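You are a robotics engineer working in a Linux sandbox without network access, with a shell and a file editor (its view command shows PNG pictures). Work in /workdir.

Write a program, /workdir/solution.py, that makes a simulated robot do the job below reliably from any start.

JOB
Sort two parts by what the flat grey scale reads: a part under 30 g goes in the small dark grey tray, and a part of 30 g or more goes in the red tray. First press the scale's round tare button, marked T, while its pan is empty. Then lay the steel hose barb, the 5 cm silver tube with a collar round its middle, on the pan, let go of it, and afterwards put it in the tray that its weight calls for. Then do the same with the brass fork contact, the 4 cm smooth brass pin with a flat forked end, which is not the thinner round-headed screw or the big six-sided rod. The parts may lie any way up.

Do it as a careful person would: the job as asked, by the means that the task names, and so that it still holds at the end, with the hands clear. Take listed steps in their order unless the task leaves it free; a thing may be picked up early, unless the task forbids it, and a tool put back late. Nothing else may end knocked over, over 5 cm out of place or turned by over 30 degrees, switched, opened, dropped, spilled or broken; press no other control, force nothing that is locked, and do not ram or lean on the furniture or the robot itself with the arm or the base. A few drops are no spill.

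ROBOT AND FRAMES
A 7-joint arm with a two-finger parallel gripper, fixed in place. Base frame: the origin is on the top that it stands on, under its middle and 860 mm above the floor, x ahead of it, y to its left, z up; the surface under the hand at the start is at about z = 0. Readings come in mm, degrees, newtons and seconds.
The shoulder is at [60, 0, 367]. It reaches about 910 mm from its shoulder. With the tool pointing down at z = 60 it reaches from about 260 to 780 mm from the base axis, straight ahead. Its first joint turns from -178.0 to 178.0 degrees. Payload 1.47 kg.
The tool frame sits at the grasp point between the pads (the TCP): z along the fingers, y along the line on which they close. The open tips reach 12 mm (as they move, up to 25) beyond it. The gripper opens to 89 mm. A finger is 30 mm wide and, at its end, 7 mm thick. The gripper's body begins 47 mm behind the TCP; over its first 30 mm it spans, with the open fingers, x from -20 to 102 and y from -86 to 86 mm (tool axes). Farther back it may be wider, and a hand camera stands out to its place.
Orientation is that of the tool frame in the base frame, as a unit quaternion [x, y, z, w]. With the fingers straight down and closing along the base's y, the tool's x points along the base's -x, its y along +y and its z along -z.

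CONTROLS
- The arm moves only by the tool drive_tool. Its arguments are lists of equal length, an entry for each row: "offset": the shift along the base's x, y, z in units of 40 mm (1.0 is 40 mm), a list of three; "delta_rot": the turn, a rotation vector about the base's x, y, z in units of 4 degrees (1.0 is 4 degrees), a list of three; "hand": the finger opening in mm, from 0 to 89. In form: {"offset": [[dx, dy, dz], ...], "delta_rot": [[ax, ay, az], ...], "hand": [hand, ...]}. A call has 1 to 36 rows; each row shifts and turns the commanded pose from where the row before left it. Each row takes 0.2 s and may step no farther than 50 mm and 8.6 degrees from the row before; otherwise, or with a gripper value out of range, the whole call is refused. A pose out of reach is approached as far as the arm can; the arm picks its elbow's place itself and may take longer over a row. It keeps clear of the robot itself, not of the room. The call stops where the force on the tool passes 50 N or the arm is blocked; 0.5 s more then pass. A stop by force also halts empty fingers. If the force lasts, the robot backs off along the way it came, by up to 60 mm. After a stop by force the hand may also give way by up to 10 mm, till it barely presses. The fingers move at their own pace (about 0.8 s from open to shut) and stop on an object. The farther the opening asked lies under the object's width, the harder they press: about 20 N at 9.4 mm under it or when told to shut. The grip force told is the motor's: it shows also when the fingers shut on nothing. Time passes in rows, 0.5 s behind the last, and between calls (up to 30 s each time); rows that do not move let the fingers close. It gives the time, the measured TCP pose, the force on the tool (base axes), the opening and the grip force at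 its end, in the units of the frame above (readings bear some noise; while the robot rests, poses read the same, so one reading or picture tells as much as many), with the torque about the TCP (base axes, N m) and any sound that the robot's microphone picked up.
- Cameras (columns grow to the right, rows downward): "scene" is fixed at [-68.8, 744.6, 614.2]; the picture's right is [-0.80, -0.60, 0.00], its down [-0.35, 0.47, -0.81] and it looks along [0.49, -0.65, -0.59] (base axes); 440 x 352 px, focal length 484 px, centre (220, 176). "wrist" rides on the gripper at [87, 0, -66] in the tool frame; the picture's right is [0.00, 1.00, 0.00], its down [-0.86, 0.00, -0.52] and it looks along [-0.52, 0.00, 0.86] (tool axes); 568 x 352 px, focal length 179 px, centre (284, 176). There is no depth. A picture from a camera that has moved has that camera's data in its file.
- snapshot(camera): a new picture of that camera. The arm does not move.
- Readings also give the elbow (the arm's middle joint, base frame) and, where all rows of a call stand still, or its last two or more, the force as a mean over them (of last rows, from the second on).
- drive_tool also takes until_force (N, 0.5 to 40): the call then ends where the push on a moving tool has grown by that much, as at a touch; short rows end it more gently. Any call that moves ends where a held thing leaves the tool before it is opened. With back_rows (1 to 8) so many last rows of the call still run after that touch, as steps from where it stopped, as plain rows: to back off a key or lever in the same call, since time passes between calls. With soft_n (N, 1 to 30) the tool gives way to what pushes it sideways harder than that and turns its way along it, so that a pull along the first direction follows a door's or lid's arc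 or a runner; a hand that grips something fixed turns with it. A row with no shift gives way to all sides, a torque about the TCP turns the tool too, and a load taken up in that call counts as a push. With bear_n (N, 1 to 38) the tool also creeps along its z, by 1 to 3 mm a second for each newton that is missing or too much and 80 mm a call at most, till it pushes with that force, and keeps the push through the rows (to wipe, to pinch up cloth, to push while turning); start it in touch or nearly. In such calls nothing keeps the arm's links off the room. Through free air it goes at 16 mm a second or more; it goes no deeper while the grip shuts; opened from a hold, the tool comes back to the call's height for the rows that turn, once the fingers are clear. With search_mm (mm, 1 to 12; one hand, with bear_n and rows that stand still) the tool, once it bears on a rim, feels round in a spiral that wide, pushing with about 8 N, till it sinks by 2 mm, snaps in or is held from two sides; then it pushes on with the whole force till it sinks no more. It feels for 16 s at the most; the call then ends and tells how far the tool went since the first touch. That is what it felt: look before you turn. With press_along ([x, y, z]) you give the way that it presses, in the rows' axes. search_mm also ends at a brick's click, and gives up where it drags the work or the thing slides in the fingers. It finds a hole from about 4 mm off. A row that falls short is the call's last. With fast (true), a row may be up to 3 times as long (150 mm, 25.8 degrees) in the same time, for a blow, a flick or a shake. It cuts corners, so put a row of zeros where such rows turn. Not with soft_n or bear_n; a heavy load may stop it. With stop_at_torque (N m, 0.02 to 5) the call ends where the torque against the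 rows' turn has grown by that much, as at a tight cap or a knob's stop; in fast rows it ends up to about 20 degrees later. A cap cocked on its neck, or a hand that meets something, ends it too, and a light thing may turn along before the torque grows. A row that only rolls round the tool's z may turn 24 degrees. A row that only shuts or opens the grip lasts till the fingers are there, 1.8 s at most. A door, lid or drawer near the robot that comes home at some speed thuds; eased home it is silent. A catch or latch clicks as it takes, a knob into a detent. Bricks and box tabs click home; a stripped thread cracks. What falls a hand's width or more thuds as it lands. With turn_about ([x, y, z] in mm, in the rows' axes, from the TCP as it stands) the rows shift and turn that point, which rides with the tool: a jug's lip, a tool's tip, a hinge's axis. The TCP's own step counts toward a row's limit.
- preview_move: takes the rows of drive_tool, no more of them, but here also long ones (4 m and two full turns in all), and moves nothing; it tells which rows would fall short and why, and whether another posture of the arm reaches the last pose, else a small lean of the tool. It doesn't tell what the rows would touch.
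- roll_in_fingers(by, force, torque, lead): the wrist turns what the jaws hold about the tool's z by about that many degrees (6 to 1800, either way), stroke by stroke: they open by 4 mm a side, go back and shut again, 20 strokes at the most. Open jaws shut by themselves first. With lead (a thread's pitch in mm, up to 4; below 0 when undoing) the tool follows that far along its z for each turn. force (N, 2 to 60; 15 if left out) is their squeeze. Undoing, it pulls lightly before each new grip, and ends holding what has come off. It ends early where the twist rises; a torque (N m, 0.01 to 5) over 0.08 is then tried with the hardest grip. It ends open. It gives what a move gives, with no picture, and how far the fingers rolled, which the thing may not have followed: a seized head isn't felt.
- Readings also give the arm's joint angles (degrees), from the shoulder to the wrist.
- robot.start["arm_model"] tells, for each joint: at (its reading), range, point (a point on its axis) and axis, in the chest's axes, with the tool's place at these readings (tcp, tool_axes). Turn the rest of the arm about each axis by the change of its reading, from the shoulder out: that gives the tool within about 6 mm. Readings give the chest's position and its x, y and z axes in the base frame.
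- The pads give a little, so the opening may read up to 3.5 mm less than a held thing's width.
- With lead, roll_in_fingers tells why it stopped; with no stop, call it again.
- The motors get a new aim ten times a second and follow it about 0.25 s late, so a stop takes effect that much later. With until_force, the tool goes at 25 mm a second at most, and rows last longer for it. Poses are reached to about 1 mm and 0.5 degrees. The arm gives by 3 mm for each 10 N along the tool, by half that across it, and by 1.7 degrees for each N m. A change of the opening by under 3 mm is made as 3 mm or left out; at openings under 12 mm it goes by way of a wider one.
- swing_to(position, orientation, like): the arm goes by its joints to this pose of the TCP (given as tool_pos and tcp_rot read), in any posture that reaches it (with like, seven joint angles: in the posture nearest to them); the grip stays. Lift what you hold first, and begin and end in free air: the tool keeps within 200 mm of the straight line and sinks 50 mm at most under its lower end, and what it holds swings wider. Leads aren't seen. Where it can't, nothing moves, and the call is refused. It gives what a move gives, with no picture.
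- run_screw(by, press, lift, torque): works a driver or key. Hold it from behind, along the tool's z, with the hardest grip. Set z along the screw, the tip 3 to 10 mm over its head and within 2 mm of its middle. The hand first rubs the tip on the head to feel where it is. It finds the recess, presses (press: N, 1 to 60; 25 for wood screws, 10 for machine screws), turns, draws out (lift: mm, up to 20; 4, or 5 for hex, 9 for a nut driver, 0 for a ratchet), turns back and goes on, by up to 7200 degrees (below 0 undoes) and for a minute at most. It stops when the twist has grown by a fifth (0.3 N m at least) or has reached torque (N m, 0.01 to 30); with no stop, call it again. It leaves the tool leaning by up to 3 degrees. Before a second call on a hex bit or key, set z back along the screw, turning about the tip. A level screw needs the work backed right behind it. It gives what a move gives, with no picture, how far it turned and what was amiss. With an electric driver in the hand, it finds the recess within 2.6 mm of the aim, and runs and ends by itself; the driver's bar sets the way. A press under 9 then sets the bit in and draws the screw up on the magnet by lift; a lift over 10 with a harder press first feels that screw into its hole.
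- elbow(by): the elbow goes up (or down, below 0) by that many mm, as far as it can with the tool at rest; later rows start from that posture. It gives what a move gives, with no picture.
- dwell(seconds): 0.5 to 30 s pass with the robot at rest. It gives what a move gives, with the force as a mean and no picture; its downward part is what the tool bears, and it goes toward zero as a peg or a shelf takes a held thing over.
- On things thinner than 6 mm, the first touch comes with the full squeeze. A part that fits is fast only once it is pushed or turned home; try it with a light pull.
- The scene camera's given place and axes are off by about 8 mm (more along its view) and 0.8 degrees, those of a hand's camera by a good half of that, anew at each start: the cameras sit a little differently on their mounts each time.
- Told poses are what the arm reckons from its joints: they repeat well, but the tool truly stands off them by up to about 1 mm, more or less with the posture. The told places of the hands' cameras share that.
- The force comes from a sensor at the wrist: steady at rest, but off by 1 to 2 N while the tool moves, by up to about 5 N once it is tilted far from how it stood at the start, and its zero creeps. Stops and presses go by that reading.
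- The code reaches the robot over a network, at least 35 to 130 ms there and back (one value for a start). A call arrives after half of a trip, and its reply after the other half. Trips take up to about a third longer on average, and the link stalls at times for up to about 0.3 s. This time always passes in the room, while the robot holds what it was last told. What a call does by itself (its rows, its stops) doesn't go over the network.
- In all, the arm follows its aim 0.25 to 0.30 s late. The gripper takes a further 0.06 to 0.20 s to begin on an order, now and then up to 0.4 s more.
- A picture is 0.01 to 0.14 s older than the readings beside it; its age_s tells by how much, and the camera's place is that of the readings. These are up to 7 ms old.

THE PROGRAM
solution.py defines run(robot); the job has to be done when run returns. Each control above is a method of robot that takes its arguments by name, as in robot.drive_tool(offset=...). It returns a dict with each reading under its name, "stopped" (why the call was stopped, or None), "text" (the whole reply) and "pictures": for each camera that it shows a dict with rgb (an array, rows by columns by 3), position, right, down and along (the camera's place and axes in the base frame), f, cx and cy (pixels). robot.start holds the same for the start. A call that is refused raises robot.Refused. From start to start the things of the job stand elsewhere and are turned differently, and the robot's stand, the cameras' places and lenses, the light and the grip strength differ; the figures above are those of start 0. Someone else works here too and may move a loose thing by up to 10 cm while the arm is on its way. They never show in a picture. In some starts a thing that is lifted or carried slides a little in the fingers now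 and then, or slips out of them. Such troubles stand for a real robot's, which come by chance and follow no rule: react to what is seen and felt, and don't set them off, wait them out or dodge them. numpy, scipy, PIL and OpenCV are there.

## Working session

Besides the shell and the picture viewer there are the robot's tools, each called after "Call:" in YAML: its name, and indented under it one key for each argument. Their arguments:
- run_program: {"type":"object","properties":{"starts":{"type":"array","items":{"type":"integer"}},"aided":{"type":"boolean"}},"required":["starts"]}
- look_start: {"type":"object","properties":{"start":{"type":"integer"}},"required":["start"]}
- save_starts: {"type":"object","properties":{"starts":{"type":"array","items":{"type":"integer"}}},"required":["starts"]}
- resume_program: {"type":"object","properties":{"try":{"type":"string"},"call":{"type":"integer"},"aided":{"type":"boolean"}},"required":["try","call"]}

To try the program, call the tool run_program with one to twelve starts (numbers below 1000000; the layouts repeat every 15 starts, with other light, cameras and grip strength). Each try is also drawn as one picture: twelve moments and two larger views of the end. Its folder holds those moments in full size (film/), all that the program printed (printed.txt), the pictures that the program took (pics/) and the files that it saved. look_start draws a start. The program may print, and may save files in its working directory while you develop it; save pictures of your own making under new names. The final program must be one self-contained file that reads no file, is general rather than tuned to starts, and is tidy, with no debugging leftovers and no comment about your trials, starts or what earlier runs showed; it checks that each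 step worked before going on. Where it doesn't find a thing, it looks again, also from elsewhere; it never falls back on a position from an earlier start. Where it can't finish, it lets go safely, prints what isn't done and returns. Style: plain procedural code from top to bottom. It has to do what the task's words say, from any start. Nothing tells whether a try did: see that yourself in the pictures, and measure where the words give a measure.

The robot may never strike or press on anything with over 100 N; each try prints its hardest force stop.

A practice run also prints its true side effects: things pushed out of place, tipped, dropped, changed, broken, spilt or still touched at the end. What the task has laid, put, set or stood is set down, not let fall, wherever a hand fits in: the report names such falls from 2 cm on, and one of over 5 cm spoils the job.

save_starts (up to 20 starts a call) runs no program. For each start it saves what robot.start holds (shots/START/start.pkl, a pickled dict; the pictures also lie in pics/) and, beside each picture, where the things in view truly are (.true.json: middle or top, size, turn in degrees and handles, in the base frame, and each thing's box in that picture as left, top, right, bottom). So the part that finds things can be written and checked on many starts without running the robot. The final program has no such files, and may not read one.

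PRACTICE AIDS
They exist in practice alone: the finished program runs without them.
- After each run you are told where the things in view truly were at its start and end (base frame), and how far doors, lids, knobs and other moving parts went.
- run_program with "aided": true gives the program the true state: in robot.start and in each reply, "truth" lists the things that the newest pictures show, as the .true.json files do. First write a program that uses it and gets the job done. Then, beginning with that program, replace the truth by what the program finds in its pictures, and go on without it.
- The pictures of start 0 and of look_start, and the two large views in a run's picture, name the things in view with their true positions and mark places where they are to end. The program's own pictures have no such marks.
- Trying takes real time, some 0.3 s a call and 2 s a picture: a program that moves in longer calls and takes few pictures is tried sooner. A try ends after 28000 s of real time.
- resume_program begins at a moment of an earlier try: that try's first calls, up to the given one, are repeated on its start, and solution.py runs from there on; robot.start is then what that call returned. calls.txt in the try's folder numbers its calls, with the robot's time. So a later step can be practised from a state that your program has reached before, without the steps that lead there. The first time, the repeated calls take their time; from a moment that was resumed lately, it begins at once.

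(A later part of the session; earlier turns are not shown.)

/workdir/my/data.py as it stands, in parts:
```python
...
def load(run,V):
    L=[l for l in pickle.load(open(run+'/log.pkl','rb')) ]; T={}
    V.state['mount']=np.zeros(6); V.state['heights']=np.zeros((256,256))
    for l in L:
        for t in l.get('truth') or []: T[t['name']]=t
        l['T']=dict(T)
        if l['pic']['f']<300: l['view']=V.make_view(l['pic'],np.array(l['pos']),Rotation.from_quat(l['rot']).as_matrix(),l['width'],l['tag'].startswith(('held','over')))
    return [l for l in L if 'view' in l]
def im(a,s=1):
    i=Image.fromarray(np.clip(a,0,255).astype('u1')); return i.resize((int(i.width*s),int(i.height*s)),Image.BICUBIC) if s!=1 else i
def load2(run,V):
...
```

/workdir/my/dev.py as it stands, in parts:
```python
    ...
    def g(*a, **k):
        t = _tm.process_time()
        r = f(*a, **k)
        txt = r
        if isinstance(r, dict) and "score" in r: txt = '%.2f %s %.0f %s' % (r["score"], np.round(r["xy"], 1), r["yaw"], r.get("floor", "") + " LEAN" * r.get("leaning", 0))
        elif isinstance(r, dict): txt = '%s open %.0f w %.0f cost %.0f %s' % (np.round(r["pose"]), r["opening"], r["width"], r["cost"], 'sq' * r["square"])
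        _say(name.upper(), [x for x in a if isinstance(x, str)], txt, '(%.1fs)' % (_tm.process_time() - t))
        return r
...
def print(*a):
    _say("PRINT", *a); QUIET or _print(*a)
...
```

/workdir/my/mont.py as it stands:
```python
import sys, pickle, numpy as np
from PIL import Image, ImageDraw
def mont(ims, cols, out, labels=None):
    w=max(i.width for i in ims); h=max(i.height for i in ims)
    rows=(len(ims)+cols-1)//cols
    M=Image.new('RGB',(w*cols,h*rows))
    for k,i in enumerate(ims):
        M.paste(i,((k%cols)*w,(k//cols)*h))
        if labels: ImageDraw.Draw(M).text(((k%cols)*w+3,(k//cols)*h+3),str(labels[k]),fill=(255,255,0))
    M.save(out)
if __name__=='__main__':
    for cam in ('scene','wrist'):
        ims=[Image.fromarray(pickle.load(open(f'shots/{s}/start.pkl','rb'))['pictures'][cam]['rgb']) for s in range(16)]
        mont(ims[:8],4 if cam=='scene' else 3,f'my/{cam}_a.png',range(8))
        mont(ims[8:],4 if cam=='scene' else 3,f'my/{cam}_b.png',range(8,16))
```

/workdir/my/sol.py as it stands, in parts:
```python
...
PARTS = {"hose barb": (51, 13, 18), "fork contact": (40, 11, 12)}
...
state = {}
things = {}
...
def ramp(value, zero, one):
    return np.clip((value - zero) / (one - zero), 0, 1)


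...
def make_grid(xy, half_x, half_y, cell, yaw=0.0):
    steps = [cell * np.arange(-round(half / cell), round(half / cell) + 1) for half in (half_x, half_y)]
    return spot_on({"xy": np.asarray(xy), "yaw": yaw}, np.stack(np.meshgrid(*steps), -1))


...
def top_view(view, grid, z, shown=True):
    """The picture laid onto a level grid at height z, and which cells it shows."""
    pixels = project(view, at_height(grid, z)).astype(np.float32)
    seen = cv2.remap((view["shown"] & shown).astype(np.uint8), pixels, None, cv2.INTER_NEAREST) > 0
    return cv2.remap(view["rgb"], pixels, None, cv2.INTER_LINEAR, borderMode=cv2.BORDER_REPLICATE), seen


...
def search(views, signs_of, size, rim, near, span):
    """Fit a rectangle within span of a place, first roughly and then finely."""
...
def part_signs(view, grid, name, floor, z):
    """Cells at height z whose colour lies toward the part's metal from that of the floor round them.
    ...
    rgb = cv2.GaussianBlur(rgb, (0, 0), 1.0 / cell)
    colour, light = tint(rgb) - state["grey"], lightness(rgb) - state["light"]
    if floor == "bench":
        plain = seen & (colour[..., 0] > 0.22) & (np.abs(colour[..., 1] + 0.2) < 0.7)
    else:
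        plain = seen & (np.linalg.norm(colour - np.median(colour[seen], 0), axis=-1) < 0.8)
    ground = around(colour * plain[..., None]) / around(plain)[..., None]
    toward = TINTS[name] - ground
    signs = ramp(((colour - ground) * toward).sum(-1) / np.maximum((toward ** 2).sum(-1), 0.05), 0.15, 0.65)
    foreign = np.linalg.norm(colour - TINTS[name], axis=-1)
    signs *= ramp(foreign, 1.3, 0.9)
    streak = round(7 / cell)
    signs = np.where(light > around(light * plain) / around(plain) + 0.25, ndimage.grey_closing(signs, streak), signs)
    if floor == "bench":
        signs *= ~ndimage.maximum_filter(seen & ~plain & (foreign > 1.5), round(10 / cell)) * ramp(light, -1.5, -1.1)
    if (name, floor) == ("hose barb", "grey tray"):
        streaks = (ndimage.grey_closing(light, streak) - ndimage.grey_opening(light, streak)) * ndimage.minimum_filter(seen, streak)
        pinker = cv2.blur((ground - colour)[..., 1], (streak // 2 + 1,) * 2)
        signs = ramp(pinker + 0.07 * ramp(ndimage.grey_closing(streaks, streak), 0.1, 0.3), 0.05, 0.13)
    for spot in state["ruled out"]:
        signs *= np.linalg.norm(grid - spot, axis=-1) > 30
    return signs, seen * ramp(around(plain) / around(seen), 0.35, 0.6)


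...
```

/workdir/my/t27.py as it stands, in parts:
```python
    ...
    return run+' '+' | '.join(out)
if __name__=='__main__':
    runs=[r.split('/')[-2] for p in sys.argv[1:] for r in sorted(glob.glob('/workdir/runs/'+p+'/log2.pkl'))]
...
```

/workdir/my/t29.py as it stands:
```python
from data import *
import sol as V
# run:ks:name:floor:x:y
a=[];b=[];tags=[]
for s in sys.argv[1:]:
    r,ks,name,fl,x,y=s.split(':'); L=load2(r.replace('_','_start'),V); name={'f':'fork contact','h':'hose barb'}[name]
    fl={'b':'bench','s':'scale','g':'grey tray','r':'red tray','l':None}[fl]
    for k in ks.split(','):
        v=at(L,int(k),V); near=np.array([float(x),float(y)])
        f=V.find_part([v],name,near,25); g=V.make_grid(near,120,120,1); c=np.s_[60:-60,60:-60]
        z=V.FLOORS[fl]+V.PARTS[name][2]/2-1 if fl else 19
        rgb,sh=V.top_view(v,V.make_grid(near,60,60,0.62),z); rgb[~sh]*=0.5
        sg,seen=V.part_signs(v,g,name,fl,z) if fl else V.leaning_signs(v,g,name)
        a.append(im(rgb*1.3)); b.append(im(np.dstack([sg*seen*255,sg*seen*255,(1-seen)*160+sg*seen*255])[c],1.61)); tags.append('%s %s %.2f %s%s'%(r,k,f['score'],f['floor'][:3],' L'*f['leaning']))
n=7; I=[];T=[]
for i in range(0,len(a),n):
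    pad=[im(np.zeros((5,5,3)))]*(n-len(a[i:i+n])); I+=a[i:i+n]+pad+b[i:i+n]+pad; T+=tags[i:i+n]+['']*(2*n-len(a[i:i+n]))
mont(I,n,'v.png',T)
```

View /workdir/my/v.png

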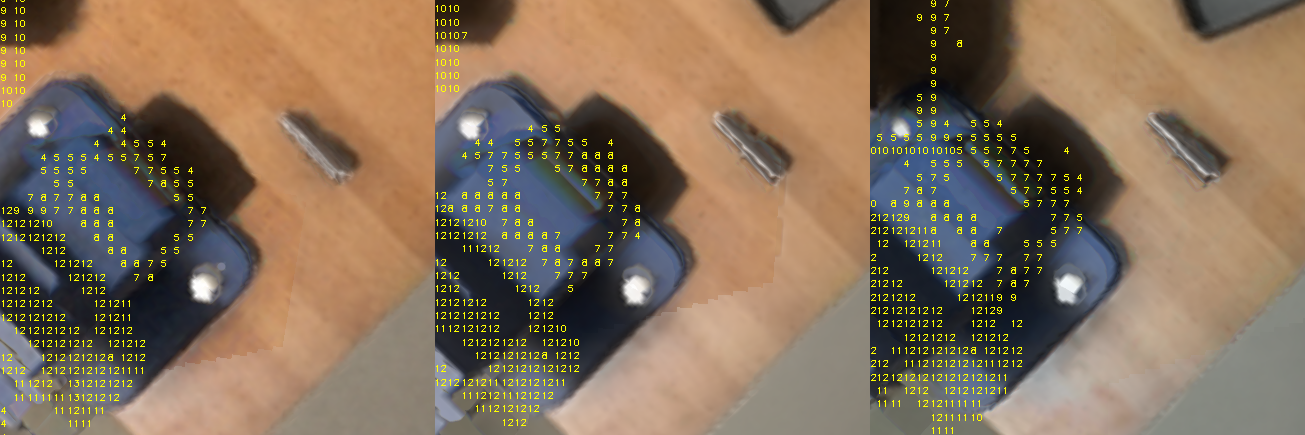

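Call:
run_program:
  starts: [81,82,87,88]
  aided: true

```text
start 81: the program ran to its end; ended at 1835 s after 811 calls; force stops 0; side effects: none; picture: runs/021_start81/film.png
truly, at the start (base frame, mm): parts scale tare button middle [275.0, 411.0, 19.0], slid to -0.0 (shut 0.0, open 2.0); steel hose barb middle [286.0, 215.0, 9.0], turned -135.0 degrees; parts scale pan top [387.0, 376.0, 18.0], turned -135.0 degrees; count tray top [325.0, 105.0, 4.0], turned -22.0 degrees; brass fork contact middle [551.0, 325.0, 6.0], turned -135.0 degrees; reject tray top [673.0, 65.0, 4.0], turned -63.0 degrees; heat dial of the dryer middle [392.0, -34.0, 155.0], turned to -90.0 degrees (shut -90.0, open 90.0); power switch of the dryer middle [497.0, 62.0, 150.0], turned to 9.0 degrees (shut 9.0, open -9.0); start key of the dryer middle [351.0, -89.0, 152.0], slid to -0.0 (shut 0.0, open 2.0); grey counting tray middle [325.0, 105.0, 9.0], turned -22.0 degrees; drawer of the parts dryer middle [444.0, -41.0, 59.0], slid to 0.0 (shut 0.0, open 160.0); parts dryer middle [505.0, -102.0, 103.0], turned -135.0 degrees; vice jaw middle [113.0, 311.0, 70.0], slid to 0.0 (shut 0.0, open 80.0); parts scale middle [375.0, 389.0, 9.0], turned -135.0 degrees; zero key of the tester middle [735.0, 193.0, 217.0], slid to -0.0 (shut 0.0, open 2.0); red tray for rejects middle [673.0, 65.0, 11.0], turned -63.0 degrees
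truly, at the end (base frame, mm): parts scale tare button middle [275.0, 411.0, 19.0], slid to -0.0 (shut 0.0, open 2.0); steel hose barb middle [307.0, 95.0, 13.0], turned 36.0 degrees; parts scale pan top [387.0, 376.0, 18.0], turned -135.0 degrees; count tray top [324.0, 105.0, 4.0], turned -21.0 degrees; brass fork contact middle [590.0, 59.0, 7.0], turned 22.0 degrees; reject tray top [676.0, 64.0, 4.0], turned -63.0 degrees; power switch of the dryer middle [497.0, 62.0, 150.0], turned to 9.0 degrees (shut 9.0, open -9.0); parts scale middle [375.0, 389.0, 9.0], turned -135.0 degrees; zero key of the tester middle [735.0, 193.0, 217.0], slid to -0.0 (shut 0.0, open 2.0); heat dial of the dryer middle [392.0, -34.0, 155.0], turned to -90.0 degrees (shut -90.0, open 90.0); grey counting tray middle [324.0, 105.0, 9.0], turned -21.0 degrees; ram of the tester middle [774.0, 159.0, 238.0], slid to -0.0 (shut 0.0, open 76.0); pen middle [648.0, 306.0, 5.0], turned -131.0 degrees; drawer of the parts dryer middle [444.0, -41.0, 59.0], slid to 0.0 (shut 0.0, open 160.0); start key of the dryer middle [351.0, -89.0, 152.0], slid to -0.0 (shut 0.0, open 2.0); vice jaw middle [113.0, 311.0, 70.0], slid to 0.0 (shut 0.0, open 80.0)
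truly, parts that move: parts scale tare button slides from 0 (shut) to 2 (open) mm: -0 at the start, -0 to 1.4 on the way, -0 at the end; heat dial of the dryer turns from -90 (shut) to 90 (open) degrees: -90 at the start, -90 to -90 on the way, -90 at the end; power switch of the dryer turns from 9 (shut) to -9 (open) degrees: 9 at the start, 9 to 9 on the way, 9 at the end; start key of the dryer slides from 0 (shut) to 2 (open) mm: -0 at the start, -0 to -0 on the way, -0 at the end; drawer of the parts dryer slides from 0 (shut) to 160 (open) mm: 0 at the start, 0 to 0 on the way, 0 at the end; vice jaw slides from 0 (shut) to 80 (open) mm: 0 at the start, 0 to 0 on the way, 0 at the end; zero key of the tester slides from 0 (shut) to 2 (open) mm: -0 at the start, -0 to -0 on the way, -0 at the end; bottom second small parts cabinet drawer slides from 0 (shut) to 125 (open) mm: 0 at the start, 0 to 0 on the way, 0 at the end
time 1835.1 pictures 155

start 82: the program ran to its end; ended at 547 s after 407 calls; force stops 0; side effects: none; picture: runs/021_start82/film.png
truly, at the start (base frame, mm): parts scale tare button middle [275.0, 411.0, 19.0], slid to -0.0 (shut 0.0, open 2.0); steel hose barb middle [286.0, 215.0, 9.0], turned -135.0 degrees; parts scale pan top [387.0, 376.0, 18.0], turned -135.0 degrees; count tray top [334.0, 138.0, 4.0], turned 92.0 degrees; brass fork contact middle [551.0, 325.0, 6.0], turned -135.0 degrees; reject tray top [495.0, 191.0, 4.0], turned -176.0 degrees; vice jaw middle [113.0, 311.0, 70.0], slid to 0.0 (shut 0.0, open 80.0); vice screw bar middle [60.0, 364.0, 46.0], turned to 0.0 degrees (shut 0.0, open 200.0); parts scale middle [375.0, 389.0, 9.0], turned -135.0 degrees
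truly, at the end (base frame, mm): parts scale tare button middle [275.0, 411.0, 19.0], slid to -0.0 (shut 0.0, open 2.0); steel hose barb middle [331.0, 121.0, 13.0], turned -1.0 degrees; parts scale pan top [387.0, 376.0, 18.0], turned -135.0 degrees; count tray top [332.0, 121.0, 4.0], turned 85.0 degrees; brass fork contact middle [336.0, 230.0, 6.0], turned -45.0 degrees; reject tray top [495.0, 189.0, 4.0], turned -176.0 degrees; parts scale middle [375.0, 389.0, 9.0], turned -135.0 degrees; power switch of the dryer middle [497.0, 62.0, 150.0], turned to 9.0 degrees (shut 9.0, open -9.0); threaded nickel sleeve middle [467.0, 167.0, 12.0], turned -156.0 degrees; red tray for rejects middle [495.0, 189.0, 11.0], turned -176.0 degrees; grey counting tray middle [332.0, 121.0, 9.0], turned 85.0 degrees; vice jaw middle [113.0, 311.0, 70.0], slid to 0.0 (shut 0.0, open 80.0); heat dial of the dryer middle [392.0, -34.0, 155.0], turned to -90.0 degrees (shut -90.0, open 90.0); pen middle [648.0, 306.0, 5.0], turned -131.0 degrees; vice screw bar middle [60.0, 364.0, 46.0], turned to 0.0 degrees (shut 0.0, open 200.0); start key of the dryer middle [351.0, -89.0, 152.0], slid to -0.0 (shut 0.0, open 2.0)
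truly, parts that move: parts scale tare button slides from 0 (shut) to 2 (open) mm: -0 at the start, -0 to 1.4 on the way, -0 at the end; vice jaw slides from 0 (shut) to 80 (open) mm: 0 at the start, 0 to 0 on the way, 0 at the end; vice screw bar turns from 0 (shut) to 200 (open) degrees: 0 at the start, 0 to 0 on the way, 0 at the end; power switch of the dryer turns from 9 (shut) to -9 (open) degrees: 9 at the start, 9 to 9 on the way, 9 at the end; heat dial of the dryer turns from -90 (shut) to 90 (open) degrees: -90 at the start, -90 to -90 on the way, -90 at the end; start key of the dryer slides from 0 (shut) to 2 (open) mm: -0 at the start, -0 to -0 on the way, -0 at the end; drawer of the parts dryer slides from 0 (shut) to 160 (open) mm: 0 at the start, 0 to 0 on the way, 0 at the end; zero key of the tester slides from 0 (shut) to 2 (open) mm: -0 at the start, -0 to -0 on the way, -0 at the end
time 547.2 pictures 89

start 87: the program ran to its end; ended at 592 s after 419 calls; force stops 0; side effects: none; picture: runs/021_start87/film.png
truly, at the start (base frame, mm): parts scale tare button middle [275.0, 411.0, 19.0], slid to -0.0 (shut 0.0, open 2.0); steel hose barb middle [286.0, 215.0, 9.0], turned -135.0 degrees; parts scale pan top [387.0, 376.0, 18.0], turned -135.0 degrees; count tray top [298.0, 35.0, 4.0], turned -150.0 degrees; brass fork contact middle [551.0, 325.0, 6.0], turned -135.0 degrees; reject tray top [497.0, 248.0, 4.0], turned -129.0 degrees; vice jaw middle [113.0, 311.0, 70.0], slid to 0.0 (shut 0.0, open 80.0); vice screw bar middle [60.0, 364.0, 46.0], turned to 0.0 degrees (shut 0.0, open 200.0); parts scale middle [375.0, 389.0, 9.0], turned -135.0 degrees; power switch of the dryer middle [497.0, 62.0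, 150.0], turned to 9.0 degrees (shut 9.0, open -9.0); heat dial of the dryer middle [392.0, -34.0, 155.0], turned to -90.0 degrees (shut -90.0, open 90.0); grey counting tray middle [298.0, 35.0, 9.0], turned -150.0 degrees; threaded nickel sleeve middle [493.0, 212.0, 12.0], turned -109.0 degrees; red tray for rejects middle [497.0, 248.0, 11.0], turned -129.0 degrees; start key of the dryer middle [351.0, -89.0, 152.0], slid to -0.0 (shut 0.0, open 2.0); drawer of the parts dryer middle [444.0, -41.0, 59.0], slid to 0.0 (shut 0.0, open 160.0)
truly, at the end (base frame, mm): parts scale tare button middle [275.0, 411.0, 19.0], slid to -0.0 (shut 0.0, open 2.0); steel hose barb middle [295.0, 32.0, 13.0], turned 25.0 degrees; parts scale pan top [387.0, 377.0, 18.0], turned -135.0 degrees; count tray top [298.0, 35.0, 4.0], turned -150.0 degrees; brass fork contact middle [454.0, 289.0, 14.0], turned -45.0 degrees; reject tray top [499.0, 246.0, 4.0], turned -131.0 degrees; parts scale middle [374.0, 390.0, 9.0], turned -135.0 degrees; power switch of the dryer middle [497.0, 62.0, 150.0], turned to 9.0 degrees (shut 9.0, open -9.0); red tray for rejects middle [499.0, 246.0, 11.0], turned -131.0 degrees; threaded nickel sleeve middle [495.0, 210.0, 12.0], turned -112.0 degrees; vice jaw middle [113.0, 311.0, 70.0], slid to 0.0 (shut 0.0, open 80.0); heat dial of the dryer middle [392.0, -34.0, 155.0], turned to -90.0 degrees (shut -90.0, open 90.0); pen middle [648.0, 306.0, 5.0], turned -131.0 degrees; grey counting tray middle [298.0, 35.0, 9.0], turned -150.0 degrees; vice screw bar middle [60.0, 364.0, 46.0], turned to 0.0 degrees (shut 0.0, open 200.0); ram of the tester middle [774.0, 159.0, 238.0], slid to -0.0 (shut 0.0, open 76.0)
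truly, parts that move: parts scale tare button slides from 0 (shut) to 2 (open) mm: -0 at the start, -0 to 1.4 on the way, -0 at the end; vice jaw slides from 0 (shut) to 80 (open) mm: 0 at the start, 0 to 0 on the way, 0 at the end; vice screw bar turns from 0 (shut) to 200 (open) degrees: 0 at the start, 0 to 0 on the way, 0 at the end; power switch of the dryer turns from 9 (shut) to -9 (open) degrees: 9 at the start, 9 to 9 on the way, 9 at the end; heat dial of the dryer turns from -90 (shut) to 90 (open) degrees: -90 at the start, -90 to -90 on the way, -90 at the end; start key of the dryer slides from 0 (shut) to 2 (open) mm: -0 at the start, -0 to -0 on the way, -0 at the end; drawer of the parts dryer slides from 0 (shut) to 160 (open) mm: 0 at the start, 0 to 0 on the way, 0 at the end; lever of the compression tester turns from 0 (shut) to 110 (open) degrees: -0 at the start, -0 to -0 on the way, -0 at the end
time 591.8 pictures 93

start 88: the program ran to its end; ended at 662 s after 475 calls; force stops 0; side effects: none; picture: runs/021_start88/film.png
truly, at the start (base frame, mm): parts scale tare button middle [310.0, 446.0, 19.0], slid to -0.0 (shut 0.0, open 2.0); steel hose barb middle [322.0, 251.0, 9.0], turned -135.0 degrees; parts scale pan top [423.0, 412.0, 18.0], turned -135.0 degrees; count tray top [391.0, 145.0, 4.0], turned -89.0 degrees; brass fork contact middle [587.0, 361.0, 6.0], turned -135.0 degrees; reject tray top [503.0, 230.0, 4.0], turned 119.0 degrees; power switch of the dryer middle [532.0, 97.0, 150.0], turned to 9.0 degrees (shut 9.0, open -9.0); heat dial of the dryer middle [427.0, 1.0, 155.0], turned to -90.0 degrees (shut -90.0, open 90.0); start key of the dryer middle [386.0, -54.0, 152.0], slid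 to -0.0 (shut 0.0, open 2.0); drawer of the parts dryer middle [479.0, -6.0, 59.0], slid to 0.0 (shut 0.0, open 160.0); parts dryer middle [540.0, -66.0, 103.0], turned -135.0 degrees; grey counting tray middle [391.0, 145.0, 9.0], turned -89.0 degrees; threaded nickel sleeve middle [471.0, 246.0, 12.0], turned 139.0 degrees; red tray for rejects middle [503.0, 230.0, 11.0], turned 119.0 degrees; ram of the tester middle [810.0, 195.0, 238.0], slid to -0.0 (shut 0.0, open 76.0); parts scale middle [410.0, 424.0, 9.0], turned -135.0 degrees
truly, at the end (base frame, mm): parts scale tare button middle [310.0, 446.0, 19.0], slid to -0.0 (shut 0.0, open 2.0); steel hose barb middle [393.0, 140.0, 13.0], turned -165.0 degrees; parts scale pan top [423.0, 412.0, 18.0], turned -135.0 degrees; count tray top [391.0, 141.0, 4.0], turned -87.0 degrees; brass fork contact middle [450.0, 294.0, 20.0], turned -153.0 degrees; reject tray top [505.0, 229.0, 4.0], turned 119.0 degrees; power switch of the dryer middle [532.0, 97.0, 150.0], turned to 9.0 degrees (shut 9.0, open -9.0); threaded nickel sleeve middle [472.0, 246.0, 12.0], turned 139.0 degrees; parts scale middle [410.0, 424.0, 9.0], turned -135.0 degrees; red tray for rejects middle [505.0, 229.0, 11.0], turned 119.0 degrees; vice jaw middle [148.0, 347.0, 70.0], slid to 0.0 (shut 0.0, open 80.0); grey counting tray middle [391.0, 141.0, 9.0], turned -87.0 degrees; heat dial of the dryer middle [427.0, 1.0, 155.0], turned to -90.0 degrees (shut -90.0, open 90.0); start key of the dryer middle [386.0, -54.0, 152.0], slid to -0.0 (shut 0.0, open 2.0); vice screw bar middle [95.0, 400.0, 46.0], turned to 0.0 degrees (shut 0.0, open 200.0); drawer of the parts dryer middle [479.0, -6.0, 59.0], slid to 0.0 (shut 0.0, open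 160.0)
truly, parts that move: parts scale tare button slides from 0 (shut) to 2 (open) mm: -0 at the start, -0 to 1.4 on the way, -0 at the end; power switch of the dryer turns from 9 (shut) to -9 (open) degrees: 9 at the start, 9 to 9 on the way, 9 at the end; heat dial of the dryer turns from -90 (shut) to 90 (open) degrees: -90 at the start, -90 to -90 on the way, -90 at the end; start key of the dryer slides from 0 (shut) to 2 (open) mm: -0 at the start, -0 to -0 on the way, -0 at the end; drawer of the parts dryer slides from 0 (shut) to 160 (open) mm: 0 at the start, 0 to 0 on the way, 0 at the end; ram of the tester slides from 0 (shut) to 76 (open) mm: -0 at the start, -0 to -0 on the way, -0 at the end; vice jaw slides from 0 (shut) to 80 (open) mm: 0 at the start, 0 to 0 on the way, 0 at the end; vice screw bar turns from 0 (shut) to 200 (open) degrees: 0 at the start, 0 to 0 on the way, 0 at the end
time 662.2 pictures 105
```

```bash
cd /workdir/my; python3 tr3.py '021*'
```

```text
021_start81 
DROP grey -2 35 [344. 135.] Th([307,95,13],36,97) #23 0.64 309,96/134g #24 0.71 306,97/128g The hose barb lies in the grey tray. 
fork contact slipped out of the fingers. Tf([550,325,6],137,90) #27 0.74 550,326/50b #28 0.78 550,327/45b GRIP [550 327 27 45] open 34 w 12 cost 5 sq  #29 0.78 549,326/45b Tf([386,376,24],-136,90) #31 0.67 388,376/48s !The fork contact weighs 36 g. GRIP [388 376 45 48] open 34 w 12 cost 5 sq  #34 0.73 387,378/44s 
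DROP red 10 49 [638. 119.] Tf([642,128,6],-50,90) #35 0.29 640,133/26b #36 0.27 639,133/28b #37 0.41 640,130/33b #38 0.26 642,134/24b #39 0.49 640,130/33b #40 0.25 640,133/28b #52 0.54 639,129/37b #53 0.37 644,135/26b #54 0.31 642,134/25b #55 0.53 641,130/35b #57 0.29 645,136/23b #58 0.27 640,133/26b #59 0.54 641,130/37b GRIP [634 139 26 127] open 62 w 40 cost 249  Tf([584,166,6],108,90) #60 0.80 583,168/18b !the fork contact doesn't show where it was #61 0.14 684,162/91b #62 0.09 694,141/135b #63 0.67 585,169/15b #64 0.81 584,168/18b GRIP [568 163 27 18] open 34 w 12 cost 60  #65 0.82 582,167/16b Tf([398,387,24],45,90) #67 0.72 399,388/40s #68 0.73 398,388/45s GRIP [398 387 45 45] open 34 w 12 cost 6 sq  #69 0.78 397,388/44s 
DROP red 5 5 [646. 118.] Tf([632,155,6],-159,90) #70 0.79 632,158/113b #71 0.81 632,156/111b GRIP [626 171 27 111] open 34 w 12 cost 156  #72 0.79 634,154/112b Tf([375,364,24],45,90) #74 0.69 376,366/45s #75 0.74 376,364/45s GRIP [376 364 45 45] open 34 w 12 cost 6 sq  #76 0.70 377,366/44s Tf([375,365,24],130,90) #77 0.68 377,366/38s #78 0.71 375,366/42s GRIP [375 366 45 42] open 34 w 12 cost 6 sq  #79 0.69 377,366/38s 
DROP scale 11 2 [464. 308.] Tf([467,304,15],135,62) #80 0.67 469,303/157b #81 0.52 464,302/170b #83 0.55 463,303/168b GRIP [479 300 27 -12] open 34 w 12 cost 46  #84 0.14 470,301/163b !the fork contact doesn't show where it was #85 0.71 467,304/158b #87 0.68 467,303/162b GRIP [483 298 27 -18] open 34 w 12 cost 35  Tf([438,325,24],88,90) #88 0.73 437,325/0s #89 0.72 437,325/0s #91 0.64 435,326/0s GRIP [418 326 45 -0] open 20 w 12 cost 62  #92 0.67 436,326/0s Tf([399,391,24],44,90) #94 0.68 401,392/48s #95 0.73 399,393/45s GRIP [399 393 45 45] open 34 w 12 cost 6 sq  #96 0.71 399,393/44s 
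DROP red 10 -18 [607.  81.] Tf([590,59,7],22,89) #97 0.82 588,62/112b #98 0.82 589,60/112b #100 0.83 589,60/112b GRIP [599 64 26 22] open 62 w 40 cost 352  !something is in the hand's way. #101 0.83 589,60/111b #103 0.85 589,60/112b GRIP [599 64 26 22] open 62 w 40 cost 352  !something is in the hand's way. #104 0.82 588,61/112b #106 0.82 588,61/111b GRIP [598 65 26 21] open 62 w 40 cost 358  !something is in the hand's way. GAVE UP too many tries with the fork contact GAVE UP too many tries with the fork contact The fork contact lies in the None.
021_start82 
DROP grey 6 13 [344. 188.] Th([350,236,9],-171,97) #25 0.73 349,235/77b #26 0.76 350,234/82b GRIP [350 234 27 82] open 40 w 18 cost 4 sq  #27 0.72 350,237/78b 
DROP grey -1 -23 [335. 182.] Th([349,223,9],164,97) #28 0.74 348,224/64b #29 0.78 350,223/59b GRIP [350 223 27 59] open 40 w 18 cost 5 sq  #30 0.73 349,224/62b 
DROP scale 8 -8 [338. 296.] Th([264,285,9],-169,97) #31 0.48 269,284/107b #32 0.75 263,286/112b GRIP [263 286 24 22] open 73 w 51 cost 84  #33 0.27 267,282/102b !the hose barb doesn't show where it was. #34 0.57 268,284/108b GRIP [268 284 24 18] open 73 w 51 cost 70  Th([385,375,27],-142,97) #36 0.80 385,376/143s #37 0.74 384,374/140s GRIP [384 374 45 140] open 40 w 18 cost 1 sq  #38 0.78 383,375/140s 
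DROP grey 1 11 [362. 184.] Th([408,197,9],20,97) #39 0.80 408,198/105b #40 0.80 408,197/103b #42 0.78 407,198/107b GRIP [407 198 27 107] open 31 w 18 cost 8 sq  #43 0.73 408,198/106b !the grey tray doesn't show where it was. Th([331,121,13],-1,97) #48 0.67 331,122/90g The hose barb lies in the grey tray. 
DROP red 6 23 [476. 238.] Tf([450,260,6],-154,90) #56 0.09 511,327/41b #57 0.57 450,259/115b #58 0.58 452,258/118b #61 0.64 450,258/113b GRIP [450 258 27 113] open 34 w 12 cost 0 sq  #62 0.67 453,255/116b 
DROP red 6 9 [469. 237.] Tf([486,258,6],-88,90) #63 0.70 487,258/0b #64 0.56 492,257/-5b #66 0.63 489,258/0b GRIP [489 258 27 0] open 20 w 12 cost 24 sq  #67 0.06 464,168/24r !the fork contact doesn't show where it was #68 0.56 490,258/0b #70 0.54 488,258/0b GRIP [488 258 27 -0] open 25 w 12 cost 8 sq  
DROP scale 3 -45 [371. 266.] Tf([336,230,6],-45,90) #71 0.50 332,227/44b #72 0.33 336,228/44b #73 0.23 344,236/51b #74 0.39 334,227/38b #75 0.33 336,296/134b #76 0.30 336,294/139b #88 0.41 690,142/124b !there is no room for the hand. !there is no room for the hand. !there is no room for the hand. !there is no room for the hand. !there is no room for the hand. !there is no room for the hand. !there is no room for the hand. !there is no room for the hand. !there is no room for the hand. !there is no room for the hand. !there is no room for the hand. GAVE UP too many tries with the fork contact GAVE UP too many tries with the fork contact The fork contact lies in the None.
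021_start87 
hose barb slipped out of the fingers. Th([393,320,27],-57,97) #23 0.75 394,320/43s #24 0.75 394,321/40s GRIP [394 321 45 40] open 40 w 18 cost 7 sq  #25 0.67 396,322/42s Th([289,160,9],-179,97) #26 0.68 285,157/50b #27 0.79 288,160/56b GRIP [288 160 27 56] open 40 w 18 cost 6 sq  #28 0.73 289,160/54b 
DROP scale 9 -29 [342. 292.] Th([326,277,9],160,97) #29 0.71 324,276/42b #30 0.77 325,276/45b #32 0.79 326,278/45b GRIP [326 278 27 45] open 40 w 18 cost 6 sq  #33 0.80 322,274/43b 
DROP grey 5 41 [302.  83.] Th([284,109,9],-117,97) #34 0.72 284,111/126b #35 0.62 284,112/123b #37 0.65 284,112/125b GRIP [284 112 27 -55] open 40 w 18 cost 2 sq  #38 0.14 310,63/0g !the hose barb doesn't show where it was. #39 0.59 284,112/126b #41 0.58 284,112/127b GRIP [284 112 27 -53] open 40 w 18 cost 0 sq  Th([295,32,13],25,97) #44 0.55 294,31/24g The hose barb lies in the grey tray. 
fork contact slipped out of the fingers. Tf([613,346,6],-50,90) #52 0.71 615,344/40b #53 0.73 615,346/44b GRIP [615 346 27 44] open 34 w 12 cost 5 sq  #54 0.71 615,346/40b Tf([387,378,24],-134,90) #56 0.65 391,378/46s !The fork contact weighs 36 g. GRIP [391 378 45 46] open 34 w 12 cost 5 sq  #59 0.64 390,379/45s 
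DROP red 2 -25 [488. 307.] Tf([457,306,7],160,86) #60 0.64 455,304/53b #61 0.37 457,304/47b #62 0.49 457,303/64b #65 0.49 457,302/56b GRIP [461 297 25 -46] open 55 w 42 cost 237  #66 0.07 516,331/38b !the fork contact doesn't show where it was #67 0.60 458,303/61b #70 0.51 456,304/47b GRIP [464 296 26 -43] open 62 w 40 cost 186  Tf([378,367,24],-121,90) #72 0.72 378,367/147s #73 0.79 378,368/149s GRIP [378 368 45 149] open 34 w 12 cost 0 sq  #74 0.82 378,368/150s 
DROP red 8 -32 [462. 280.] Tf([454,289,14],-45,63) #75 0.30 454,292/121b #76 0.26 451,299/68b #77 0.25 454,293/104b #78 0.21 452,290/123b #79 0.28 452,298/61b #80 0.25 454,295/88b #92 0.40 691,159/57b !there is no room for the hand. !there is no room for the hand. !there is no room for the hand. !there is no room for the hand. !there is no room for the hand. !there is no room for the hand. !there is no room for the hand. !there is no room for the hand. !there is no room for the hand. GAVE UP too many tries with the fork contact GAVE UP too many tries with the fork contact The fork contact lies in the None.
021_start88 
DROP grey 11 -36 [392. 201.] Th([373,223,9],70,97) #23 0.73 374,224/83b #24 0.78 375,224/76b #26 0.78 375,225/76b GRIP [375 225 27 76] open 40 w 18 cost 4 sq  #27 0.81 374,225/78b 
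DROP grey -4 -51 [369. 187.] Th([419,238,9],96,97) #28 0.80 418,238/11b #29 0.79 418,238/14b #31 0.80 418,238/14b GRIP [418 238 27 14] open 40 w 18 cost 7 sq  #32 0.71 413,237/12b 
DROP scale 12 50 [442. 287.] Th([441,269,9],-50,97) #33 0.33 441,270/39b #34 0.54 443,270/38b #35 0.77 441,270/40b #38 0.73 442,268/38b GRIP [442 268 24 140] open 76 w 54 cost 72  #39 0.70 441,270/42b Th([422,413,27],-145,97) #41 0.77 422,414/126s #42 0.77 422,414/123s GRIP [422 414 45 123] open 40 w 18 cost 2 sq  #43 0.72 421,416/123s 
DROP grey 0 -1 [367. 191.] Th([425,229,9],-162,97) #44 0.80 427,231/90b #45 0.64 427,227/97b #48 0.47 427,222/103b #49 0.73 425,230/99b GRIP [428 213 27 99] open 26 w 18 cost 58  #50 0.79 426,232/93b Th([434,426,27],147,97) #52 0.78 435,428/45s #53 0.80 435,428/45s GRIP [435 428 45 45] open 40 w 18 cost 6 sq  #54 0.78 436,428/45s !the grey tray doesn't show where it was. Th([393,140,13],-165,97) #58 0.76 395,143/94g The hose barb lies in the grey tray. 
DROP red 11 50 [491. 298.] Tf([461,290,6],122,90) #66 0.15 360,182/152bL #67 0.58 462,292/23b #68 0.67 460,293/34b #71 0.53 460,293/31b GRIP [475 302 27 31] open 20 w 12 cost 96  #72 0.47 460,291/28b !the fingers met something on the way down  #73 0.54 464,293/19b #76 0.53 460,292/26b GRIP [458 295 25 -52] open 64 w 42 cost 84  #77 0.15 472,300/127b !the fork contact doesn't show where it was #78 0.45 462,293/22b #81 0.37 466,295/19b #82 0.52 460,292/26b GRIP [458 295 25 128] open 64 w 42 cost 88  Tf([421,409,24],41,90) #84 0.76 422,411/134s #85 0.77 421,411/131s GRIP [421 411 45 131] open 34 w 12 cost 1 sq  #86 0.84 421,410/130s 
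DROP red 5 31 [466. 277.] Tf([450,294,20],-153,0) #87 0.33 452,294/116bL #88 0.14 337,462/134s #89 0.21 447,294/22b #90 0.37 452,293/121bL #91 0.36 453,294/136bL #92 0.16 452,297/67b #104 0.34 727,176/124b !there is no room for the hand. !there is no room for the hand. !there is no room for the hand. !there is no room for the hand. !there is no room for the hand. !there is no room for the hand. !there is no room for the hand. !there is no room for the hand. !there is no room for the hand. !there is no room for the hand. GAVE UP too many tries with the fork contact GAVE UP too many tries with the fork contact The fork contact lies in the None.
```

```bash
cd /workdir/my; python3 t29.py 021_82:71,72,73,74:f:b:336:230 021_81:35,36,39:f:b:642:128 021_87:75,76,78:f:l:454:289 021_88:87,88,89,90:f:l:450:294
```

```text
(no output)
```

View /workdir/my/v.png

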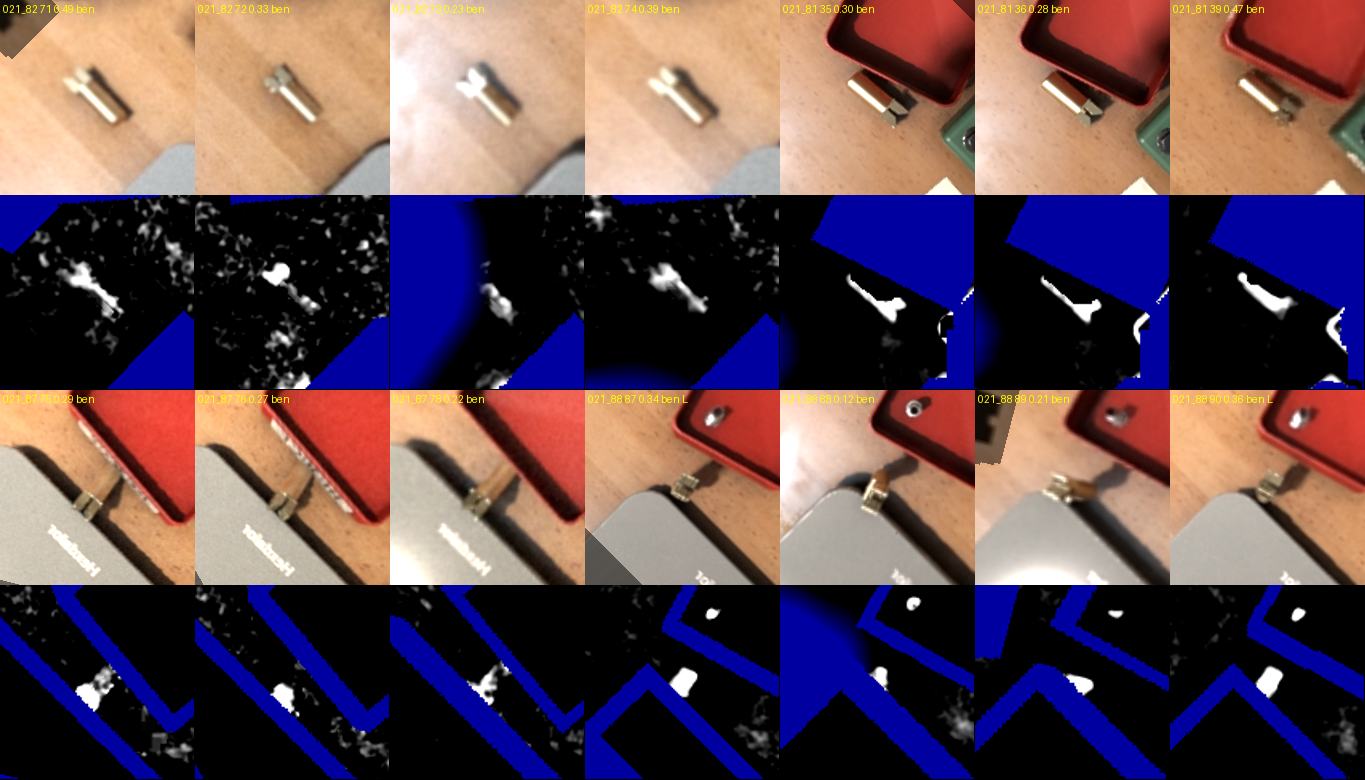

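```bash
cd /workdir/my; cat > t34.py <<'E'
# dataset of close views with a part on the bench at a confirmed place
from data import *
import sol as V, re
D=[]
for f in sorted(glob.glob('/workdir/runs/0[12]*/trace.txt')):
    run=f.split('/')[-2]
    if run[:3] in('010','015','016','017','011'): continue
    k=0; F=[]; true={}
    for l in open(f):
        if ' picture ' in l: k=int(l.split()[-1])
        m=re.search(r"TRUE (hose|fork) \(\[(.*?)\]",l)
        if m: true[m[1]]=np.array(m[2].split(','),float)
        m=re.search(r"FIND_PART \['(.*?)'\] (\S+) \[(.*?)\] (\S+) (\w+)",l)
        if m and k>13 and m[5]=='bench': F.append((k,m[1],float(m[2]),np.array(m[3].split(),float),true.get(m[1][:4])))
    L=load2(run,V); st={k:V.state[k] for k in('heights','clutter')}; st['clutter']=np.packbits(st['clutter']); items=[]
    for k,name,s,xy,t in F:
        if L[k]['pos'][2]>270: continue
        if t is not None: ok=np.linalg.norm(t[:2]-xy)<12; p=t[:2]
        else: ok=any(n==name and s2>0.6 and np.linalg.norm(xy-x2)<10 for _,n,s2,x2,_ in F); p=xy
        if ok and (run>='020' or name[0]=='f' or k%2): items.append(dict(run=run,k=k,name=name,xy=p,old=s,view=dict(L[k]['view'],rgb=L[k]['view']['rgb'].astype('u1')),st=L[k]['st'],things=L[k]['things']))
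    D.append((st,items))
pickle.dump(D,open('bench.pkl','wb')); print(sum(len(i) for _,i in D))
E
python3 t34.py; cat > t35.py <<'E'
from data import *
import sol as V, cv2, inspect
from multiprocessing import Pool
cv2.setNumThreads(1)
D=pickle.load(open('bench.pkl','rb')); src=inspect.getsource(V.part_signs)
line=[l for l in src.splitlines() if 'toward).sum' in l][0]
S='ndimage.grey_closing((ndimage.grey_closing(light, round(7/cell)) - ndimage.grey_opening(light, round(7/cell))) * ndimage.minimum_filter(seen, round(3/cell)|1), round(7/cell))'
P='((colour - ground) * toward).sum(-1) / np.maximum((toward ** 2).sum(-1), 0.05)'
VAR=eval(sys.argv[1])
def one(n):
    k,a,b,lo,hi=n
    exec(src.replace(line,f'    signs = ramp({P} + {k}*ramp({S},{a},{b}), {lo}, {hi})'),V.__dict__); R={'f':[],'h':[]}
    for st,items in D:
        V.state.update(st,clutter=np.unpackbits(st['clutter'])[:1001**2].reshape(1001,1001)>0)
        for d in items:
            V.state.update(d['st']); V.things.update(d['things']); v=dict(d['view'],rgb=d['view']['rgb'].astype('f4')); name=d['name']; z=V.PARTS[name][2]/2-1
            V.state['ruled out']=[]; f=V.search([v],lambda v,g:V.part_signs(v,g,name,'bench',z),V.PARTS[name],6,d['xy'],40)
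            V.state['ruled out']=[d['xy']]; g=V.search([v],lambda v,g:V.part_signs(v,g,name,'bench',z),V.PARTS[name],6,d['xy'],130)
            R[name[0]].append((f['score'],np.linalg.norm(f['xy']-d['xy']),g['score']))
    return str(n)+''.join('\n   %s n%d true p5/10/25/50 %s err p50/90 %s false p50/90/97/max %s'%(c,len(r),np.percentile(r[:,0],[5,10,25,50]),np.percentile(r[:,1],[50,90]).round(1),np.percentile(r[:,2],[50,90,97,100])) for c,r in ((c,np.array(r)) for c,r in R.items()))
if __name__=='__main__':
    with Pool(2) as p: print('\n'.join(p.map(one,VAR,1)))
E
time python3 t35.py "[(0,.1,.3,.15,.65),(.3,.1,.3,.15,.65),(.4,.15,.4,.2,.7),(.6,.15,.4,.25,.75)]"
```

```text
352
(0, 0.1, 0.3, 0.15, 0.65)
   f n186 true p5/10/25/50 [0.24 0.3  0.54 0.69] err p50/90 [1.4 5. ] false p50/90/97/max [0.17 0.32 0.39 0.75]
   h n166 true p5/10/25/50 [0.44 0.48 0.56 0.72] err p50/90 [1.7 8.1] false p50/90/97/max [0.16 0.34 0.5  0.59]
(0.3, 0.1, 0.3, 0.15, 0.65)
   f n186 true p5/10/25/50 [0.26 0.33 0.65 0.73] err p50/90 [1.4 4.5] false p50/90/97/max [0.22 0.44 0.52 0.73]
   h n166 true p5/10/25/50 [0.44 0.49 0.56 0.67] err p50/90 [2.1 8.2] false p50/90/97/max [0.17 0.36 0.55 0.59]
(0.4, 0.15, 0.4, 0.2, 0.7)
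   f n186 true p5/10/25/50 [0.25 0.3  0.64 0.73] err p50/90 [2.  4.7] false p50/90/97/max [0.2  0.42 0.5  0.74]
   h n166 true p5/10/25/50 [0.46 0.5  0.58 0.68] err p50/90 [2.2 8.2] false p50/90/97/max [0.14 0.31 0.51 0.59]
(0.6, 0.15, 0.4, 0.25, 0.75)
   f n186 true p5/10/25/50 [0.23 0.31 0.65 0.71] err p50/90 [2.2 5. ] false p50/90/97/max [0.2  0.45 0.53 0.71]
   h n166 true p5/10/25/50 [0.46 0.48 0.58 0.67] err p50/90 [2.2 8.2] false p50/90/97/max [0.12 0.33 0.5  0.61]
real	2m43.880s
user	5m0.524s
sys	0m23.772s
```

```bash
cd /workdir/my; cat > t36.py <<'E'
from data import *
import sol as V, cv2, inspect
D=pickle.load(open('bench.pkl','rb')); src=inspect.getsource(V.part_signs)
line=[l for l in src.splitlines() if 'toward).sum' in l][0]
S='ndimage.grey_closing((ndimage.grey_closing(light, round(7/cell)) - ndimage.grey_opening(light, round(7/cell))) * ndimage.minimum_filter(seen, round(3/cell)|1), round(7/cell))'
P='((colour - ground) * toward).sum(-1) / np.maximum((toward ** 2).sum(-1), 0.05)'
exec(src.replace(line,f'    signs = ramp({P} + .3*ramp({S},.1,.3), .15, .65)'),V.__dict__); R=[];T=[]
def crop(v,xy,name):
    g=V.make_grid(xy,100,100,1); sg,seen=V.part_signs(v,g,name,'bench',5); rgb,_=V.top_view(v,g,5); c=np.s_[50:-50,50:-50]
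    return im(np.vstack([rgb[c],np.dstack([sg*seen*255,sg*seen*255,(1-seen)*160+sg*seen*255])[c]]))
for st,items in D:
    V.state.update(st,clutter=np.unpackbits(st['clutter'])[:1001**2].reshape(1001,1001)>0)
    for d in items:
        if d['name'][0]!='f': continue
        V.state.update(d['st']); V.things.update(d['things']); v=dict(d['view'],rgb=d['view']['rgb'].astype('f4')); name=d['name']; z=5
        V.state['ruled out']=[]; f=V.search([v],lambda v,g:V.part_signs(v,g,name,'bench',z),V.PARTS[name],6,d['xy'],40)
        if f['score']<0.55: T.append((f['score'],'%s:%d %.2f'%(d['run'][-2:],d['k'],f['score']),crop(v,d['xy'],name)))
        V.state['ruled out']=[d['xy']]; g=V.search([v],lambda v,g:V.part_signs(v,g,name,'bench',z),V.PARTS[name],6,d['xy'],130)
        if g['score']>0.4: R.append((-g['score'],'%s:%d %.2f'%(d['run'][-2:],d['k'],g['score']),crop(v,g['xy'],name)))
R.sort(key=lambda r:r[0]); T.sort(key=lambda r:r[0]); A=R[:14]+T[::max(1,len(T)//14)][:14]; print(len(R),len(T))
mont([a[2] for a in A],14,'v.png',[a[1] for a in A])
E
python3 t36.py
```

```text
27 34
```

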